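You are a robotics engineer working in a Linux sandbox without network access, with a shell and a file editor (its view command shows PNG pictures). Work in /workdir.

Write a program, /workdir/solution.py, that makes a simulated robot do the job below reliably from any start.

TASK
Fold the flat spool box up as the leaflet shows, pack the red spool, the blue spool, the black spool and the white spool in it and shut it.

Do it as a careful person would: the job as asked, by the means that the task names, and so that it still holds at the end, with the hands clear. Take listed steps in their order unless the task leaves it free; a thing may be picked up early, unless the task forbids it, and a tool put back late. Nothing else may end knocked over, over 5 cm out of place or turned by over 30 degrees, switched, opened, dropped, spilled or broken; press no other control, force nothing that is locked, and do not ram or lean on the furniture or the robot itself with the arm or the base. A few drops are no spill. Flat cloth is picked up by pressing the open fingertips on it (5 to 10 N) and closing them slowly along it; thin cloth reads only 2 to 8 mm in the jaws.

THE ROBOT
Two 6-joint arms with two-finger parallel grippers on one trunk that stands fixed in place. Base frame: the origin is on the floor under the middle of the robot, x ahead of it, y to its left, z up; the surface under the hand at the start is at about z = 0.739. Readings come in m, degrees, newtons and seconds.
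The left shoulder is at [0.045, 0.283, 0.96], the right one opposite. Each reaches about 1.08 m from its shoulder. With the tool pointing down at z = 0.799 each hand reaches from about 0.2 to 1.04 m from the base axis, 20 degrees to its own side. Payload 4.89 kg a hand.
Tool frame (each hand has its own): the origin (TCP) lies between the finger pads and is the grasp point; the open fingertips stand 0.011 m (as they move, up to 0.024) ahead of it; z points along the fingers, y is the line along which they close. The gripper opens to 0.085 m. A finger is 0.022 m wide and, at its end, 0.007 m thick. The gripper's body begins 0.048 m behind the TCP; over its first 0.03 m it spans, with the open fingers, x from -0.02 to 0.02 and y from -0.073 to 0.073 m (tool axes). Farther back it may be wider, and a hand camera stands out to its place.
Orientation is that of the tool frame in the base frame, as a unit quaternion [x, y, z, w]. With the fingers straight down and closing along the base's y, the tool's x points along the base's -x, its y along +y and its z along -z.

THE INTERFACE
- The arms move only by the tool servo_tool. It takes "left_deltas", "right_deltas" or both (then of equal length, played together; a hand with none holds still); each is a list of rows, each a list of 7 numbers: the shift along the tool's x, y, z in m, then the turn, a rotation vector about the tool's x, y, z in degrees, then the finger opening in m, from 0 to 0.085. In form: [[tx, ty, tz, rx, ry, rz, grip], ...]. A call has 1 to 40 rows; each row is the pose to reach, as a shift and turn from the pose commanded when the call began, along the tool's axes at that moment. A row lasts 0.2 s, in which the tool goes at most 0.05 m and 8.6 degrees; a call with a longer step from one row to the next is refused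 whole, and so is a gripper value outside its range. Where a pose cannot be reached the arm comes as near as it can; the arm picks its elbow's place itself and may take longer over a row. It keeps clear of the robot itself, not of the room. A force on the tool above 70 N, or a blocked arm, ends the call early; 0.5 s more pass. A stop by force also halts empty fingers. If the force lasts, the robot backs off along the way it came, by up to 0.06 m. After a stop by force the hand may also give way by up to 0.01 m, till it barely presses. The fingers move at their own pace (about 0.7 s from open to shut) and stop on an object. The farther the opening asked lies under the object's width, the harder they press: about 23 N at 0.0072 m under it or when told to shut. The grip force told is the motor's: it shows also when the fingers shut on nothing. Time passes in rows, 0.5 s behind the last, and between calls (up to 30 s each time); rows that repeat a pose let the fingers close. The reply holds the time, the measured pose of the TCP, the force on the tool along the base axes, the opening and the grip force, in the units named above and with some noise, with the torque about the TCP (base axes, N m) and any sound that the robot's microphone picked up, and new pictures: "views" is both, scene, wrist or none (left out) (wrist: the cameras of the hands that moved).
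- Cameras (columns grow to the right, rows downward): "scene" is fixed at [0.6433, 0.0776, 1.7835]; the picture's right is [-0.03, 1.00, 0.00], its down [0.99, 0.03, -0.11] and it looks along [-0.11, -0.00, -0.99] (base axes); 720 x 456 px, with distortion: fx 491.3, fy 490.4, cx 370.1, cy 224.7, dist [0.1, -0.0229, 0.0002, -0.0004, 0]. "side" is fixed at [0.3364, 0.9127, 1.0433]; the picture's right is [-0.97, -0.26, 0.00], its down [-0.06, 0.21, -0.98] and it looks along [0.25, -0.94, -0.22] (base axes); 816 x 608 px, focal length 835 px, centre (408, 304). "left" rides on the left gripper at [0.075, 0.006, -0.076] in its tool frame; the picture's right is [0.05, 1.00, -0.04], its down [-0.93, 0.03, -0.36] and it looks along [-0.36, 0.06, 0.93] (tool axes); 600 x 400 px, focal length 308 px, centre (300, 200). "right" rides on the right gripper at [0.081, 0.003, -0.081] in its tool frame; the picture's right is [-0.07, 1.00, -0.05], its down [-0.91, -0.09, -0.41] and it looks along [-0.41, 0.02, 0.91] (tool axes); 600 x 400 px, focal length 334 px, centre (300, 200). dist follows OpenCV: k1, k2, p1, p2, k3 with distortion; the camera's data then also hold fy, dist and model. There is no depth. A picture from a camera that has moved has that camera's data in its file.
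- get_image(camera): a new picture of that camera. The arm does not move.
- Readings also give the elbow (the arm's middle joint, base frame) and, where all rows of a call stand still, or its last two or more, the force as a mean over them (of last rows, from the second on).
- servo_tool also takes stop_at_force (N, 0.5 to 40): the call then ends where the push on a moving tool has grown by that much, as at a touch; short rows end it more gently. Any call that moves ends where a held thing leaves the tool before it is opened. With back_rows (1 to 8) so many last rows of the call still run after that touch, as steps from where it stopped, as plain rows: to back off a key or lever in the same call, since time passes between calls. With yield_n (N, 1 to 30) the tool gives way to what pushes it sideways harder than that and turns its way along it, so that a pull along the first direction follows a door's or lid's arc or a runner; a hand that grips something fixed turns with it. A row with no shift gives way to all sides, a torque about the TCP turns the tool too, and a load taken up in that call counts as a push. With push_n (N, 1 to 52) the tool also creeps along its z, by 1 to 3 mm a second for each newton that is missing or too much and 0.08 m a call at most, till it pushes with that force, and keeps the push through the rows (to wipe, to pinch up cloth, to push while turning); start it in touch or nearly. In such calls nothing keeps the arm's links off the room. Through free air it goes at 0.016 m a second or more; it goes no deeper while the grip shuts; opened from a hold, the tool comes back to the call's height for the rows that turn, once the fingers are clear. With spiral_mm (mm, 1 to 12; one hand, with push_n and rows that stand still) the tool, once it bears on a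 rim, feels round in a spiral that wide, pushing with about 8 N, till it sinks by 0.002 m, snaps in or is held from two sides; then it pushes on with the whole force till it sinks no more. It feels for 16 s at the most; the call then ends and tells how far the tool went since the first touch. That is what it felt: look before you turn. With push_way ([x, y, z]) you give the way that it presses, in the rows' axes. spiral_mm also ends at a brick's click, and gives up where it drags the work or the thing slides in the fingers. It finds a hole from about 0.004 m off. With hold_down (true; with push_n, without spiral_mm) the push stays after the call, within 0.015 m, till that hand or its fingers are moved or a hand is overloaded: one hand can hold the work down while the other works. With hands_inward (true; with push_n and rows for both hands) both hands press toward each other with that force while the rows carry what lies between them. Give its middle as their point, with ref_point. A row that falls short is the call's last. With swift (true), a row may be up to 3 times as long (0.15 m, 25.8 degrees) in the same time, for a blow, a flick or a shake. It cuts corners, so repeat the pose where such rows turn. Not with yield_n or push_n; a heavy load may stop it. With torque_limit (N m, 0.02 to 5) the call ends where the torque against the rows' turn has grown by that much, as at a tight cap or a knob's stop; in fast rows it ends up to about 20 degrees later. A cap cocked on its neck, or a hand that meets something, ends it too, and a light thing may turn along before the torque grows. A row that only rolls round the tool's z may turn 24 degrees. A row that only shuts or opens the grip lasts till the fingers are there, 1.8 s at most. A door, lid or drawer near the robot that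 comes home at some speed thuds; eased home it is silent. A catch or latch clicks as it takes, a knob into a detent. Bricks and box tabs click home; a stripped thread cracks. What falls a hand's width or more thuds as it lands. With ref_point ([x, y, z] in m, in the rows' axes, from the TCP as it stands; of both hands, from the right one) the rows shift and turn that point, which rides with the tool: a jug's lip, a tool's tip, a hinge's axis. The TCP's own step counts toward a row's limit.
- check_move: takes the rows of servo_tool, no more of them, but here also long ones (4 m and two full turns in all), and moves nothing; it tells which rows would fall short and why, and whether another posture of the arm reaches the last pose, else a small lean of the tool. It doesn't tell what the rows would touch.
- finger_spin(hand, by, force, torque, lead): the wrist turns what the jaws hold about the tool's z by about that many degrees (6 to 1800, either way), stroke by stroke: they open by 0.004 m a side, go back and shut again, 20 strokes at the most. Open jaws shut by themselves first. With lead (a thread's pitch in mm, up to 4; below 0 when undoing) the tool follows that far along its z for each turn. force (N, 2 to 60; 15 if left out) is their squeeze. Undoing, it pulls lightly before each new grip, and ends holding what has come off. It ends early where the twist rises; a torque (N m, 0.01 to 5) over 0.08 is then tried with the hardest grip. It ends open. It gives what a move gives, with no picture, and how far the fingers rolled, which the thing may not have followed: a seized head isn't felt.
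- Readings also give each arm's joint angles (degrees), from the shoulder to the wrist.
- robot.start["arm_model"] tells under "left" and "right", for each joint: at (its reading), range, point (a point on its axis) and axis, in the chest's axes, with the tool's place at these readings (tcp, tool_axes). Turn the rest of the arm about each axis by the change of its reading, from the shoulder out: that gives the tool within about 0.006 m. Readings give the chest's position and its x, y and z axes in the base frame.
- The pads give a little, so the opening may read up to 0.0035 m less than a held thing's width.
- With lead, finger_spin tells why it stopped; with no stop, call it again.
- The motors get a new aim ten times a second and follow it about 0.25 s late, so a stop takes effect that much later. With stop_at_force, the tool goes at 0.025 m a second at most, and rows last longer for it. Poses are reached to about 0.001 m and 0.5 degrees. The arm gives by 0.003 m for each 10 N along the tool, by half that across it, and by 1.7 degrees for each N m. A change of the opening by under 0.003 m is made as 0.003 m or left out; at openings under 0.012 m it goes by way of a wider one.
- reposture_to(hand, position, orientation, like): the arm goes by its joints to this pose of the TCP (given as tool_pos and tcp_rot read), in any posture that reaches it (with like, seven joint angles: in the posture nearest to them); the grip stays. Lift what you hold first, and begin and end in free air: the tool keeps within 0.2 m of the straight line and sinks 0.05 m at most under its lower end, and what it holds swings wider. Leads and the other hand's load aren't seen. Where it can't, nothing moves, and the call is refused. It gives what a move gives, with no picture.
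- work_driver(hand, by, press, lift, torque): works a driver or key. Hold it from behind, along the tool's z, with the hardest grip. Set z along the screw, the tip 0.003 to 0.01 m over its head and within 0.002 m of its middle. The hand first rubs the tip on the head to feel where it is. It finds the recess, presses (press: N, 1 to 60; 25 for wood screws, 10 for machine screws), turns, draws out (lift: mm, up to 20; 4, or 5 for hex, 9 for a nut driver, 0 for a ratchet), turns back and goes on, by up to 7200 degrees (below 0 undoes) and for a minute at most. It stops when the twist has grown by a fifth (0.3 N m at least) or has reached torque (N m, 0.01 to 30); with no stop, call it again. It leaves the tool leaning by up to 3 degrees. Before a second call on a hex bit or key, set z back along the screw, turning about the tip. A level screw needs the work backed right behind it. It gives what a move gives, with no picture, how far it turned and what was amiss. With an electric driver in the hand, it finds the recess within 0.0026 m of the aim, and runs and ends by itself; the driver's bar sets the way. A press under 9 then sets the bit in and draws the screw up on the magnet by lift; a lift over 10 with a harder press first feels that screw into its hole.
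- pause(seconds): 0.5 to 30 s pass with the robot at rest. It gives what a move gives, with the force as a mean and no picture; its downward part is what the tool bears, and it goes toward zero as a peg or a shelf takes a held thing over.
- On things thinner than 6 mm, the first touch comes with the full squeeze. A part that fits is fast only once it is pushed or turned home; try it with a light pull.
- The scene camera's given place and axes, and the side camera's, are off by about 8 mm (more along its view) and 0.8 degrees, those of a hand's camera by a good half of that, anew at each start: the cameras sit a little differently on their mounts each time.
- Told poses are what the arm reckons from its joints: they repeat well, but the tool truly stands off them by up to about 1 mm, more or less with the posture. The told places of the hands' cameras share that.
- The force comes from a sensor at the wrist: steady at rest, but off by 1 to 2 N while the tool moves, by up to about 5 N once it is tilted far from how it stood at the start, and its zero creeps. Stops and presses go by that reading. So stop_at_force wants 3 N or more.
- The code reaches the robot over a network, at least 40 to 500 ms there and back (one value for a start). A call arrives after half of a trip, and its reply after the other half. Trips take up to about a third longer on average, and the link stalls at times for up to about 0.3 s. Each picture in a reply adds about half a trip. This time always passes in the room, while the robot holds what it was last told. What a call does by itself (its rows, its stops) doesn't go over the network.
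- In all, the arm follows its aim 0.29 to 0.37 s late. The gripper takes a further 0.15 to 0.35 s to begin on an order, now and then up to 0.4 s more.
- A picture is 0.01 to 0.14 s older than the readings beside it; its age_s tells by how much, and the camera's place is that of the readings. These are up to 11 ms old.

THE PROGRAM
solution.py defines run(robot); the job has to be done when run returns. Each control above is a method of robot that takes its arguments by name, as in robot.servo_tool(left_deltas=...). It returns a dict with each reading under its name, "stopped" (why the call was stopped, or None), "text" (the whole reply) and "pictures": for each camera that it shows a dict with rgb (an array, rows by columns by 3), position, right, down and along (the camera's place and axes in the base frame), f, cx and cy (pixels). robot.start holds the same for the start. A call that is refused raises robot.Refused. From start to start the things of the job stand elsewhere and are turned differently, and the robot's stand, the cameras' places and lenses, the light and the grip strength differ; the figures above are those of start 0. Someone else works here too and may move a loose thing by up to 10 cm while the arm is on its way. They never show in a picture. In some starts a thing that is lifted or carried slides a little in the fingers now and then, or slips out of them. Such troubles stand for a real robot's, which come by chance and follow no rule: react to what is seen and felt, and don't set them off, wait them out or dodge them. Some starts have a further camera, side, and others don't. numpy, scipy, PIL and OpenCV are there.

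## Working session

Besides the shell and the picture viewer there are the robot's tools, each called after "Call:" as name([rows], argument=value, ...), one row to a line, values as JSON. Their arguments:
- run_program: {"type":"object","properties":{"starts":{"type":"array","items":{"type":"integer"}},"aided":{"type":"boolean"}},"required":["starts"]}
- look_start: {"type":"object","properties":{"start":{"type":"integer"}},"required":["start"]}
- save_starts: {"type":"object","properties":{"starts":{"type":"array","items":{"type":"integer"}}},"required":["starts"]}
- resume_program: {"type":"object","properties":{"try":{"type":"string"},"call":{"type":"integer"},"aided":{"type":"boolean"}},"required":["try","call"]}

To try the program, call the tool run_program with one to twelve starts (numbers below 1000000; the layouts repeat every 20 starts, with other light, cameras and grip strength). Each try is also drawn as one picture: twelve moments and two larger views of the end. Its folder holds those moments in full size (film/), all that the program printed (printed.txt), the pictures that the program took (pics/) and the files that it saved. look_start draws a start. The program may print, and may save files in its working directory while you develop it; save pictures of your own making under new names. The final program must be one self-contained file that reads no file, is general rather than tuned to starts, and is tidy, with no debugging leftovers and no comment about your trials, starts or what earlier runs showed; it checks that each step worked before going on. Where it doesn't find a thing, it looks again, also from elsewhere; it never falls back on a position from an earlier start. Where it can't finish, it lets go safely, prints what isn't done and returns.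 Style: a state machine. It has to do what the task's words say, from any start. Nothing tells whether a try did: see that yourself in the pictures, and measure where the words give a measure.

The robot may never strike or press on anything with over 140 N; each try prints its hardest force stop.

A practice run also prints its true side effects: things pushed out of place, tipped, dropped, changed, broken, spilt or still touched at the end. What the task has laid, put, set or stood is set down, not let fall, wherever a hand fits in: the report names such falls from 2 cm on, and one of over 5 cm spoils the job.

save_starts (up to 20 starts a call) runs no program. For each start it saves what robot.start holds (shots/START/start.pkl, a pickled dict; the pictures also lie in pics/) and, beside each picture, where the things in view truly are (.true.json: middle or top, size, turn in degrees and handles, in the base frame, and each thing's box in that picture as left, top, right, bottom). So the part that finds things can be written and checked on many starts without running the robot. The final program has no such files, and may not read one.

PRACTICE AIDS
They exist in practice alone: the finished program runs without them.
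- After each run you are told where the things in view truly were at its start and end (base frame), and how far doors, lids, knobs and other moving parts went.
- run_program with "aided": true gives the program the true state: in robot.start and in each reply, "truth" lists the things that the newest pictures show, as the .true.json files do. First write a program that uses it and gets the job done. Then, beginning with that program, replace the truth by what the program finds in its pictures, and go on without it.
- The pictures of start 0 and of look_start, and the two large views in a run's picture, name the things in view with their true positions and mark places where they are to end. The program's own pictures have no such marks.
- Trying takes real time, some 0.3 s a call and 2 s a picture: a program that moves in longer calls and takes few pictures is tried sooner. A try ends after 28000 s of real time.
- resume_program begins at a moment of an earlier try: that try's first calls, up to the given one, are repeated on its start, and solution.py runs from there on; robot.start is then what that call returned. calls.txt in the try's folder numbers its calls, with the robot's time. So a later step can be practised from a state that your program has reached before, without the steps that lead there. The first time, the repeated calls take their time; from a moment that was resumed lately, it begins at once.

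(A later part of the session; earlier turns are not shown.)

```bash
cd /workdir && wc -l src/* && cat src/p0_head.py src/p1_model.py
```

```text
   65 src/p0_head.py
  100 src/p1_model.py
  165 src/p2_vision.py
  269 src/p3_table.py
  164 src/p4_arms.py
  234 src/p5_folds.py
  554 src/p6_job.py
 1551 total
"""Fold the flat spool box up, pack the four spools in it and shut it.

Lengths are in mm, angles in degrees and forces in newtons.  The box frame lies on the table
under the middle of the box's floor, with Y toward the lid, Z up and X toward the side wall that
is away from the robot while the box is folded.  It is left-handed where the lid points to the
robot's right, so that one set of motions serves both ways round.
"""
from collections import Counter, namedtuple
from contextlib import suppress
from enum import Enum
from itertools import cycle

import cv2
import numpy as np
from scipy import ndimage
from scipy.optimize import linear_sum_assignment
from scipy.spatial import cKDTree
from scipy.spatial.transform import Rotation

EX, EY, EZ = np.eye(3)
HANDS = ("left", "right")
SPOOLS = ("red", "blue", "black", "white")
FAR, NEAR = 1, -1


class Trouble(Exception):
    """A step did not work out."""


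def sin(angle):
    return np.sin(np.radians(angle))


def cos(angle):
    return np.cos(np.radians(angle))


def vec(*parts):
    return np.hstack(parts).astype(float)


def norm(vectors):
    return np.linalg.norm(vectors, axis=-1)


def unit(vectors):
    vectors = np.asarray(vectors, float)
    return vectors / (norm(vectors)[..., None] + 1e-12)


def wrap(angle, period=360):
    return (angle + period / 2) % period - period / 2


def turn(axis, angle):
    return cv2.Rodrigues(np.radians(angle) * np.asarray(axis, float))[0]


def aim(along, camera=-EX):
    """Tool axes for fingers that point `along`, with the hand's camera on the side `camera`."""
    z = unit(along)
    y = unit(np.cross(z, camera))
    return np.column_stack([np.cross(y, z), y, z])


# ------------------------------------------------------------------------------------------------
# The box: its cut, to a scale that is measured at each start
# ------------------------------------------------------------------------------------------------

CARD = 3.0
SIDE_X, SIDE_EDGE_X, WING_X = 81.7, 121.0, 77.0
EAR_Y, WALL_Y, RIM_Y, INNER_Y, INNER_EDGE_Y = 83.25, 86.65, 125.6, 132.2, 169.5
FLAP_Y, FLAP_EDGE_Y = 288.7, 320.0


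def cut():
    """The panels, parents first: fold, parent fold, point of the crease, way out, convex outline."""
    def band(y0, x0, y1, x1):
        return [(-x0, y0), (x0, y0), (x1, y1), (-x1, y1)]

    panels = [
        ("floor", None, 0 * EY, EY, band(-WALL_Y, SIDE_X, WALL_Y, SIDE_X)),
        ("front", "floor", -WALL_Y * EY, -EY, band(-WALL_Y, 84, -RIM_Y, 84)),
        ("rim", "front", -RIM_Y * EY, -EY, band(-RIM_Y, 79.3, -INNER_Y, 78.8)),
        ("inner", "rim", -INNER_Y * EY, -EY, band(-INNER_Y, 78.8, -INNER_EDGE_Y, 75.8)),
        ("back", "floor", WALL_Y * EY, EY, band(WALL_Y, 83, RIM_Y, 83)),
        ("lid", "back", RIM_Y * EY, EY, band(RIM_Y, 78.6, FLAP_Y, 78.6)),
        ("flap", "lid", FLAP_Y * EY, EY, band(FLAP_Y, 73, FLAP_EDGE_Y, 61)),
    ]
    for s in (FAR, NEAR):
        side = [(SIDE_X, -EAR_Y), (SIDE_EDGE_X, -EAR_Y), (SIDE_EDGE_X, EAR_Y), (SIDE_X, EAR_Y)]
        tab = [(27, -INNER_EDGE_Y), (62.5, -INNER_EDGE_Y), (60.5, -172.5), (30, -172.5)]
        wing = [(WING_X, 131), (83.6, 133), (89.7, 137.2), (97, 146), (108.8, 166), (108.8, 270), (WING_X, 283)]
        panels += [
            (("side", s), "floor", s * SIDE_X * EX, s * EX, np.multiply(side, (s, 1))),
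            (("tab", s), "inner", -INNER_EDGE_Y * EY, -EY, np.multiply(tab, (s, 1))),
            (("wing", s), "lid", s * WING_X * EX, s * EX, np.multiply(wing, (s, 1))),
        ]
        for name, t, end in (("front ear", -1, 133.3), ("back ear", 1, 129.6)):
            ear = [(85.5, EAR_Y), (119, EAR_Y), (119, end - 20), (109, end), (85.5, end)]
            panels.append(((name, s), ("side", s), t * EAR_Y * EY, t * EY, np.multiply(ear, (s, t))))
    return panels


PANELS = [(name, parent, crease + EZ * CARD / 2, np.cross(out, EZ),
           np.array([(x, y, z) for z in (0, CARD) for x, y in outline]))
          for name, parent, crease, out, outline in cut()]
PANEL_OF_CORNER = np.repeat(np.arange(len(PANELS)), [len(panel[-1]) for panel in PANELS])


class Frame:
    """A frame on the table; `side` is -1 where it is left-handed."""

    def __init__(self, x=0.0, y=0.0, z=0.0, yaw=0.0, side=1, scale=1.0):
        self.origin = vec(x, y, z)
        self.axes = turn(EZ, yaw) * (side, 1, 1)
        self.side = side
        self.scale = scale

    def to_base(self, points):
        return self.origin + self.scale * np.asarray(points, float) @ self.axes.T

    def from_base(self, points):
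        return (points - self.origin) @ self.axes / self.scale

    def tool_axes(self, axes):
        """A tool's axes in the base frame, right-handed also where this frame is not."""
        return self.axes @ axes * (1, self.side, 1)


def box_frame(belief):
    return Frame(*(belief[key] for key in ("x", "y", "z", "yaw", "side", "scale")))


def box_corners(belief):
    """The corners of all panels in the base frame, folded as `belief` tells."""
    placed = {None: (np.eye(3), np.zeros(3))}
    corners = []
    for name, parent, crease, axis, points in PANELS:
        rotation, shift = placed[parent]
        if belief[name]:
            fold = turn(axis, belief[name])
            rotation, shift = rotation @ fold, shift + rotation @ (crease - fold @ crease)
        placed[name] = rotation, shift
        corners.append(points @ rotation.T + shift)
    return box_frame(belief).to_base(np.vstack(corners))


def by_panel(corners):
    return {panel[0]: corners[PANEL_OF_CORNER == index] for index, panel in enumerate(PANELS)}


def mount_keys(camera):
    """A camera's errors: shift and turn along its own axes, and how far the card's edge blooms."""
    return [(camera, i) for i in range(7)]


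def first_belief(table_z):
    """All that is estimated from pictures: the box's pose, size and folds, and the cameras' errors."""
    belief = {"x": 0.0, "y": 0.0, "z": table_z, "yaw": 0.0, "side": 1, "scale": 1.0}
    belief.update({panel[0]: 0.0 for panel in PANELS})
    belief.update({key: 0.0 for camera in HANDS + ("scene",) for key in mount_keys(camera)})
    return belief
```

```bash
cd /workdir && cat src/p4_arms.py src/p5_folds.py
```

```text
# ------------------------------------------------------------------------------------------------
# Moving
# ------------------------------------------------------------------------------------------------

OPEN = 85.0
FINGER_HALF_WIDTH, FINGER_THICKNESS = 11.0, 7.0
GIVE = vec(0.15, 0.15, 0.3)
MOST_ROWS = 40
ARM_LENGTH, WRIST_OFFSET, WRIST_LINK, HAND_LENGTH = 800.0, 133.0, 100.0, 260.0
CAMERA_PLACE, CAMERA_PITCH = vec(81, 0, -80), 29.0
DOWN = aim(-EZ)

Pose = namedtuple("Pose", "tip axes gap", defaults=(None, None))
Pose.__doc__ = "Where the point between the fingertips goes; axes and gap stay as they are where left out."


def tip_ahead(gap):
    """How far the fingertips stand ahead of the TCP."""
    return 24 - 57 * (1 - np.sqrt(1 - ((gap / 2 - 6) / 57) ** 2))


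def nudged(pose, step):
    return pose._replace(tip=pose.tip + step)


def drawn_back(pose, distance):
    return nudged(pose, -distance * pose.axes[:, 2])


def viewpoint(eye, target, camera=-EX):
    """The pose in which the hand's camera stands at `eye` and has `target` in view above the fingers."""
    axes = aim(np.subtract(target, eye), camera) @ turn(EY, CAMERA_PITCH)
    return Pose(eye - axes @ CAMERA_PLACE + axes[:, 2] * tip_ahead(OPEN), axes, OPEN)


def turn_between(start, end):
    return Rotation.from_matrix(start.T @ end).as_rotvec(degrees=True)


class Arms:
    """Moves the hands through poses that are given in `frame`."""

    def __init__(self, robot):
        self.robot = robot
        self.reading = robot.start
        self.frame = Frame()
        self.clicks = 0
        self.aimed = {hand: self.measured(hand) + (min(OPEN, self.gap(hand)),) for hand in HANDS}

    def measured(self, hand):
        return (1000 * np.asarray(self.reading[hand + "_tool_pos"], float),
                Rotation.from_quat(self.reading[hand + "_tcp_rot"]).as_matrix())

    def gap(self, hand):
        return 1000 * self.reading[hand + "_opening"]

    def force(self, hand):
        return np.asarray(self.reading[hand + "_ft_force"], float) @ self.frame.axes

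    def tip(self, hand):
        """Where the fingertips are."""
        tcp, axes = self.measured(hand)
        return self.frame.from_base(tcp + axes[:, 2] * tip_ahead(self.aimed[hand][2]))

    def goal(self, hand):
        """Where the fingertips would be if nothing were in their way."""
        tcp, axes, gap = self.aimed[hand]
        return self.frame.from_base(tcp + axes[:, 2] * tip_ahead(gap))

    def reachable(self, hand, pose):
        """The pose, drawn toward the shoulder as far as the arm's length asks."""
        along = self.aimed[hand][1][:, 2] if pose.axes is None else self.frame.axes @ pose.axes[:, 2]
        wrist = self.frame.to_base(pose.tip) - HAND_LENGTH * along - SHOULDER * (1, ARM_SIDE[hand], 1)
        out = unit(wrist * (1, 1, 0))
        link = WRIST_LINK * unit(np.cross(along, np.cross(EZ, out)))
        farthest = np.hypot(np.sqrt(ARM_LENGTH ** 2 - (wrist - link)[2] ** 2) + link @ out, WRIST_OFFSET)
        return nudged(pose, min(0, farthest - wrist @ out) * out @ self.frame.axes)

    def _rows(self, paths, pace):
        rows = {hand: [self.aimed[hand]] for hand in paths}
        for poses in zip(*paths.values()):
            legs = {}
            for hand, pose in zip(paths, poses):
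                tcp, axes, gap = rows[hand][-1]
                gap = gap if pose.gap is None else min(pose.gap, OPEN)
                end = axes if pose.axes is None else self.frame.tool_axes(pose.axes)
                shift = self.frame.to_base(pose.tip) - end[:, 2] * tip_ahead(gap) - tcp
                legs[hand] = tcp, axes, shift, turn_between(axes, end), gap
            count = 1 + int(max(max(norm(leg[2]) / pace, norm(leg[3]) / 8) for leg in legs.values()))
            for hand, (tcp, axes, shift, swing, gap) in legs.items():
                rows[hand] += [(tcp + part * shift, axes @ turn(swing, part), gap)
                               for part in np.arange(1, count + 1) / count]
        return {hand: rows[hand][1:] for hand in paths}

    def _deltas(self, hand, rows):
        start, axes, _ = self.aimed[hand]
        return [vec((tcp - start) @ axes / 1000, turn_between(axes, end), gap / 1000).tolist()
                for tcp, end, gap in rows]

    def _note(self, reading):
        self.reading = reading
        self.clicks += sum(line.count("click") for line in reading["text"].splitlines() if "heard" in line)

    def move(self, paths, pace=30, rest=0, **options):
        """Go through each hand's poses by `pace` a row, then stand for `rest` rows.  False if stopped."""
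        rows = {hand: own + own[-1:] * rest for hand, own in self._rows(paths, pace).items()}
        leader = next(iter(paths))
        if "push_way" in options:
            options["push_way"] = (self.frame.axes @ options["push_way"] @ self.aimed[leader][1]).tolist()
        for first in range(0, len(rows[leader]), MOST_ROWS):
            batch = {hand: own[first:first + MOST_ROWS] for hand, own in rows.items()}
            self._note(self.robot.servo_tool(**{hand + "_deltas": self._deltas(hand, batch[hand]) for hand in paths},
                                             **options))
            stopped, strayed = bool(self.reading["stopped"]), None
            for hand in paths:
                tcp, axes, gap = batch[hand][-1]
                place, attitude = self.measured(hand)
                unloaded = place - attitude @ (np.dot(self.reading[hand + "_ft_force"], attitude) * GIVE)
                askew = norm(turn_between(attitude, axes)) > 4
                if stopped or "push_n" in options:
                    tcp, axes = unloaded, attitude if askew else axes
                elif askew or norm(unloaded - tcp) > 9:
                    tcp, axes, strayed = unloaded, attitude, hand
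                self.aimed[hand] = tcp, axes, gap
            if strayed:
                raise Trouble(f"the {strayed} hand fell short of its aim")
            if stopped:
                return False
        return True

    def go(self, hand, *poses, **options):
        return self.move({hand: poses}, **options)

    def shift(self, hand, *steps, gap=None, **options):
        """Move by each of the steps, all counted from where the hand is aimed now."""
        return self.go(hand, *(Pose(self.goal(hand) + step, gap=gap) for step in steps), **options)

    def travel(self, paths, pace=40):
        """Move through free air and come to rest."""
        if not self.move(paths, pace, rest=2):
            raise Trouble("a hand was stopped on its way: " + self.reading["stopped"])
        for hand in paths:
            self.aimed[hand] = self.measured(hand) + self.aimed[hand][2:]

    def above(self, hand, height, pose=None):
        """The pose, or else the hand's own, lifted to `height` at least."""
        pose = pose or Pose(self.goal(hand))
        return self.reachable(hand, nudged(pose, max(0, height - pose.tip[2]) * EZ))

    def hop(self, hand, height, *poses):
        """Travel to the poses by way of `height`."""
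        self.travel({hand: [self.above(hand, height), self.above(hand, height, poses[0]), *poses]})

    def touch(self, hand, step, force=4):
        """Feel along `step`.  True if something was met."""
        return not self.shift(hand, step, stop_at_force=force)

    def pause(self, seconds):
        self._note(self.robot.pause(seconds=seconds))

    def view(self, hand):
        return View(hand, self.robot.get_image(camera=hand)["pictures"][hand])


# ------------------------------------------------------------------------------------------------
# The folding motions, in the box frame.  Card springs back, so each crease is taken past its
# angle and held there to set.
# ------------------------------------------------------------------------------------------------

FORK = 40.0
SETTING_TIME = 9.0
WALL_HEIGHT = RIM_Y - WALL_Y + CARD
BACK_CREASE = vec(0, WALL_Y, CARD / 2)


class Leaf(namedtuple("Leaf", "crease out length camera")):
    """A stretch of card that lies flat from `crease` outward and is swung up about it."""

    def pad_on(self, angle, overlap, lean):
        """The outer finger's pad bears on the free edge and reaches past it by `overlap`."""
        along, under = self.out * cos(angle) + EZ * sin(angle), self.out * sin(angle) - EZ * cos(angle)
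        up, inward = self.out * sin(lean) + EZ * cos(lean), EZ * sin(lean) - self.out * cos(lean)
        pad = self.crease + along * self.length + under * CARD / 2 - overlap * (up if angle < 90 - lean else along)
        return Pose(pad + inward * FORK / 2, aim(-up, self.camera), FORK)


SIDE_LEAF = {s: Leaf(vec(s * SIDE_X, -20, CARD / 2), s * EX, SIDE_EDGE_X - SIDE_X, -EY) for s in (FAR, NEAR)}
FRONT_LEAF = Leaf(vec(0, -WALL_Y, CARD / 2), -EY, INNER_EDGE_Y - WALL_Y, -EX)
INNER_LEAF = Leaf(vec(0, 2 - RIM_Y, CARD / 2), -EY, INNER_EDGE_Y - RIM_Y + 2, -EX)
BACK_LEAF = Leaf(BACK_CREASE, EY, FLAP_EDGE_Y - WALL_Y - 1, -EX)
FLAP_LEAF = Leaf(vec(0, FLAP_Y, CARD / 2), EY, FLAP_EDGE_Y - FLAP_Y, -EX)


def bend_lip(arms, hand, leaf, push, angle):
    """Press a pad against a flat leaf's edge and draw it up, so that it stays off the table."""
    arms.hop(hand, 70, nudged(leaf.pad_on(0, 0, 6), 4 * leaf.out + 6 * EZ))
    arms.touch(hand, -9 * EZ)
    arms.shift(hand, -0.2 * EZ, rest=6, push_n=push, push_way=-leaf.out)
    arms.shift(hand, *(leaf.length * (EZ * sin(a) - leaf.out * (1 - cos(a))) for a in range(4, angle + 1, 4)))
    drop = 0.6 * leaf.length * sin(angle)
    back = leaf.length * (1 - cos(angle))
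    arms.shift(hand, *(leaf.out * out - EZ * down for out, down in ((back / 2, drop * 0.55), (back, drop), (back + 8, drop))),
               pace=4)


def fork_under(arms, hand, leaf, angle, overlap):
    """Lower the open hand over a bent lip, with the outer pad just outside of it."""
    beside = nudged(leaf.pad_on(angle, overlap, 20), 6 * leaf.out)
    arms.hop(hand, 70, nudged(beside, 4 * EZ))
    arms.go(hand, beside)


def fold_side(arms, hand, s, start, peak):
    leaf = SIDE_LEAF[s]

    def at(angle):
        return leaf.pad_on(angle, np.interp(angle, (40, 70), (3, 11)), 20)

    start = 10 if start < 25 else min(start - 5, 65)
    fork_under(arms, hand, leaf, start, 3)
    arms.go(hand, *(nudged(at(a), -3 * leaf.out * (a < 45)) for a in np.arange(start, 70, 5)),
            *map(at, np.linspace(70, peak, 10)), rest=2)
    arms.pause(SETTING_TIME + 1)
    arms.go(hand, *map(at, np.linspace(peak, 70, 8)), rest=2)


def fold_ear(arms, hand, s, end, peak):
    """Sweep the ear at the front (end -1) or back (end 1) of a raised side inward with the shut fingers."""
    def at(angle):
        along, ahead = end * EY * cos(angle) - s * EX * sin(angle), -end * EY * sin(angle) - s * EX * cos(angle)
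        bulk = CARD / 2 + FINGER_HALF_WIDTH * abs(ahead[0]) + FINGER_THICKNESS * abs(ahead[1])
        return Pose(vec(s * SIDE_X, end * EAR_Y, 13) + 27 * along - bulk * ahead, aim(0.12 * ahead - EZ), 0)

    arms.hop(hand, 70, at(-50))
    arms.go(hand, *map(at, np.linspace(-50, peak, 16)), rest=1)
    arms.pause(SETTING_TIME - 1)
    arms.go(hand, *map(at, np.linspace(peak, 70, 7)))


def raise_front(arms, hand, start):
    def at(angle, overlap=None):
        return FRONT_LEAF.pad_on(angle, overlap or np.interp(angle, (30, 70), (6, 20)), 20)

    start = max(start, 7)
    fork_under(arms, hand, FRONT_LEAF, start, 6)
    arms.go(hand, *(nudged(at(a), EY * min(6, a / 2.5)) for a in np.linspace(start, 70, 13)),
            at(72, 35), at(76, 50), *(at(a, 52) for a in (80, 85, 90, 95)), rest=4)
    arms.go(hand, at(85, 50), at(75, 45), at(65, 25), at(55, 15), at(45, 10), at(35, 10), rest=2)
    arms.shift(hand, vec(0, -5, 45))


def roll_front(arms, hand, start):
    """Stand the front wall up, roll the inner wall over the ears and pinch its tabs into the slots."""
    gap, rim = 34, INNER_Y - RIM_Y

    def inner_pad(y, z):
        return Pose(vec(0, y - gap / 2, z), DOWN, gap)

    def behind_wall(angle):
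        return inner_pad(-WALL_Y - FRONT_LEAF.length * cos(angle) - 13, FRONT_LEAF.length * sin(angle) - 12.5)

    def over_rim(angle):
        return inner_pad(-WALL_Y + (rim + 28) * sin(angle) - CARD / 2 * cos(angle) - FINGER_THICKNESS,
                         WALL_HEIGHT - CARD / 2 + (rim + 28) * cos(angle) + CARD / 2 * sin(angle))

    arms.hop(hand, 110, nudged(behind_wall(start - 4), -11 * EY))
    arms.go(hand, *map(behind_wall, np.linspace(start - 4, 90, 9)), rest=1)
    arms.go(hand, *map(over_rim, (20, 40, 60, 75, 90)), pace=3, rest=2)
    arms.go(hand, inner_pad(-58, 14), inner_pad(-58, 4), pace=3, rest=2)
    for squeeze in (28, 25, 22, 19, 16, 13, 9, 3):
        width = max(arms.gap(hand) - 3, rim + CARD)
        arms.go(hand, Pose(vec(0, (width - CARD) / 2 - WALL_Y, np.interp(width, (14, 22), (7, 4))), gap=squeeze), rest=2)
    arms.shift(hand, -3 * EZ, pace=1, rest=4)
    arms.shift(hand, 0 * EZ, gap=20, rest=2)
    arms.shift(hand, 60 * EZ, pace=15)


def press_rim(arms, hand, x):
    arms.hop(hand, 70, Pose(vec(x, 4.5 - WALL_Y, WALL_HEIGHT + 12), DOWN, 0))
    arms.touch(hand, -15 * EZ)
    arms.shift(hand, 0 * EZ, rest=5, push_n=18)
    arms.shift(hand, 20 * EZ)


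def lid_axes(angle):
    """The way along the lid to its flap, and the way its inside faces."""
    return vec(0, cos(angle), sin(angle)), vec(0, -sin(angle), cos(angle))


def raise_back(arms, hand, start):
    """Swing back wall and lid up as one, by the lip of the flap."""
    def at(angle, overlap):
        return BACK_LEAF.pad_on(angle, overlap, np.interp(angle, (2, 18, 35, 100), (20, 45, 45, 10)))

    start = max(start, 2)
    fork_under(arms, hand, BACK_LEAF, start, 4)
    angles = np.hstack([start, np.arange(start + 3, 104, 5), 105])
    arms.go(hand, *(nudged(at(a, np.interp(a, (10, 35), (4, 20))), -2 * EY) for a in angles), pace=11, rest=1)
    arms.pause(SETTING_TIME - 1)
    arms.go(hand, *(at(a, 20) for a in np.linspace(100, 33, 10)), rest=1)
    arms.shift(hand, vec(0, 50, 25))


def pinch_and_roll(arms, hand, grip, out, back):
    """Pinch a panel of the lid, turn it along the poses `out`, hold it, and ease it along `back`."""
    wide = grip._replace(gap=50)
    arms.travel({hand: [drawn_back(wide, 75), wide]})
    arms.go(hand, grip, rest=3)
    arms.go(hand, *out, rest=20)
    arms.go(hand, *back, rest=1)
    loose = back[-1]._replace(gap=20)
    arms.go(hand, loose)
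    arms.go(hand, drawn_back(loose, 60))


def fold_wing(arms, hand, s, slope, start, peak):
    """A wing is left springy, short of upright: its friction on the side is what keeps the lid shut."""
    ahead, inside = lid_axes(slope)

    def at(angle):
        along = s * EX * cos(angle) + inside * sin(angle)
        return Pose(BACK_CREASE + 163 * ahead + s * WING_X * EX + 19.2 * along,
                    aim(-ahead * cos(22) - along * sin(22), -s * along), 0)

    arms.hop(hand, 230, Pose(vec(80 * s, 330, 210), DOWN))
    pinch_and_roll(arms, hand, at(start), [at(a) for a in np.linspace(start, peak, 16)],
                   [at(a) for a in np.linspace(peak, 55, 7)])
    arms.travel({hand: [Pose(vec(80 * s, 330, 230), DOWN)]})


def fold_flap(arms, hand, slope, start):
    def at(angle, tilt):
        along = lid_axes(tilt + angle)[0]
        return Pose(BACK_CREASE + (FLAP_Y - WALL_Y) * lid_axes(tilt)[0] + 9 * along, aim(-along), 0)

    arms.hop(hand, 230, Pose(vec(0, 330, 210), DOWN))
    pinch_and_roll(arms, hand, at(start, slope), [at(*step) for step in np.linspace((start, slope), (110, 22), 16)],
                   [at(*step) for step in np.linspace((110, 22), (64, slope), 8)])


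def crimp_flap(arms, hand, slope, peak):
    """Close the fingers round the flap's crease, one on the lid and one on the flap."""
    def at(angle, tilt=slope + 4, ease=0, out=0):
        lean = min(38, (180 - angle) / 2)
        contact = 26 * lid_axes(angle)[0] - CARD / 2 * lid_axes(angle)[1]
        gap = (contact[2] + CARD / 2) / cos(lean)
        middle = contact - gap / 2 * lid_axes(-lean)[1] + (FLAP_Y - WALL_Y + out) * EY
        return Pose(BACK_CREASE + turn(EX, tilt) @ middle, aim(-lid_axes(tilt - lean)[0]), gap + ease)

    arms.travel({hand: [at(62, slope - 6, out=30)]})
    arms.go(hand, at(62, slope - 6), *map(at, np.linspace(62, 110, 7)), rest=1)
    for angle in np.linspace(120, peak, 4):
        arms.go(hand, at(angle, ease=-2), rest=2)
    arms.pause(SETTING_TIME)
    arms.go(hand, *(at(a, ease=4) for a in np.linspace(peak, 62, 10)), at(62, slope - 6, 4), at(62, slope - 6, 4, 40))


def lower_lid(arms, hands, back, lid):
    """Press the wings in from both sides and carry the lid down by them till they are between the sides."""
    def squeeze(back, lid, half_width):
        ahead, inside = lid_axes(back + lid)
        middle = BACK_CREASE + (RIM_Y - WALL_Y) * lid_axes(back)[0] + 128 * ahead + 21 * inside
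        axes = {s: aim(vec(-0.2 * s, -0.3 * s, -1)) for s in hands}
        return {hand: Pose(middle + s * (half_width * EX - FINGER_HALF_WIDTH * axes[s][:, 0]), axes[s], 0)
                for s, hand in hands.items()}

    def paths(steps):
        return {hand: [squeeze(*step)[hand] for step in steps] for hand in hands.values()}

    beside = squeeze(back, lid, WING_X + 35)
    for hand in hands.values():
        arms.hop(hand, 250, nudged(beside[hand], 80 * EZ))
    arms.travel({hand: [pose] for hand, pose in beside.items()})
    arms.move(paths([(back, lid, WING_X - 0.5)]), pace=6, rest=2)
    totals = np.linspace(back + lid, 165, 14)
    backs = np.minimum(totals - lid, np.interp(totals, (145, 165), (91, 88.5)))
    arms.move(paths([(b, total - b, WING_X - 0.5) for b, total in zip(backs, totals)]), pace=10, rest=3)
    arms.move(paths([(88.5, 76.5, WING_X + 18)]), pace=6, rest=2)
    arms.travel({hand: [arms.above(hand, 110)] for hand in hands.values()})


def tuck_flap(arms, presser, guide, flap):
    """Press the lid home while the other hand guides the flap in behind the front wall."""
    arms.hop(guide, 130, Pose(vec(0, -170, 130), aim(vec(0, 1, -1)), 0), Pose(vec(0, -110, 80)))
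    arms.hop(presser, 130, Pose(vec(0, -45, 100), aim(vec(0, -0.2, -1)), 0))
    arms.move({presser: [Pose(vec(0, -45, 72))], guide: [Pose(vec(0, -94, 50))]}, pace=15)
    for further in (0, 2.5, 5):
        arms.go(guide, Pose(vec(0, further - 80 + 13 * sin(103 - flap), 49.5)), pace=4, rest=1)
        if not arms.touch(presser, -15 * EZ, 9):
            break
        arms.go(presser, Pose(vec(0, -45, 72)), pace=5)
    else:
        raise Trouble("the flap does not go in behind the front wall")
    arms.go(guide, Pose(vec(0, -140, 100)))
    arms.go(presser, Pose(vec(0, -49, WALL_HEIGHT - 1)), pace=3, stop_at_force=15)
    arms.pause(SETTING_TIME + 1)
    arms.shift(presser, 15 * EZ, pace=5)
```

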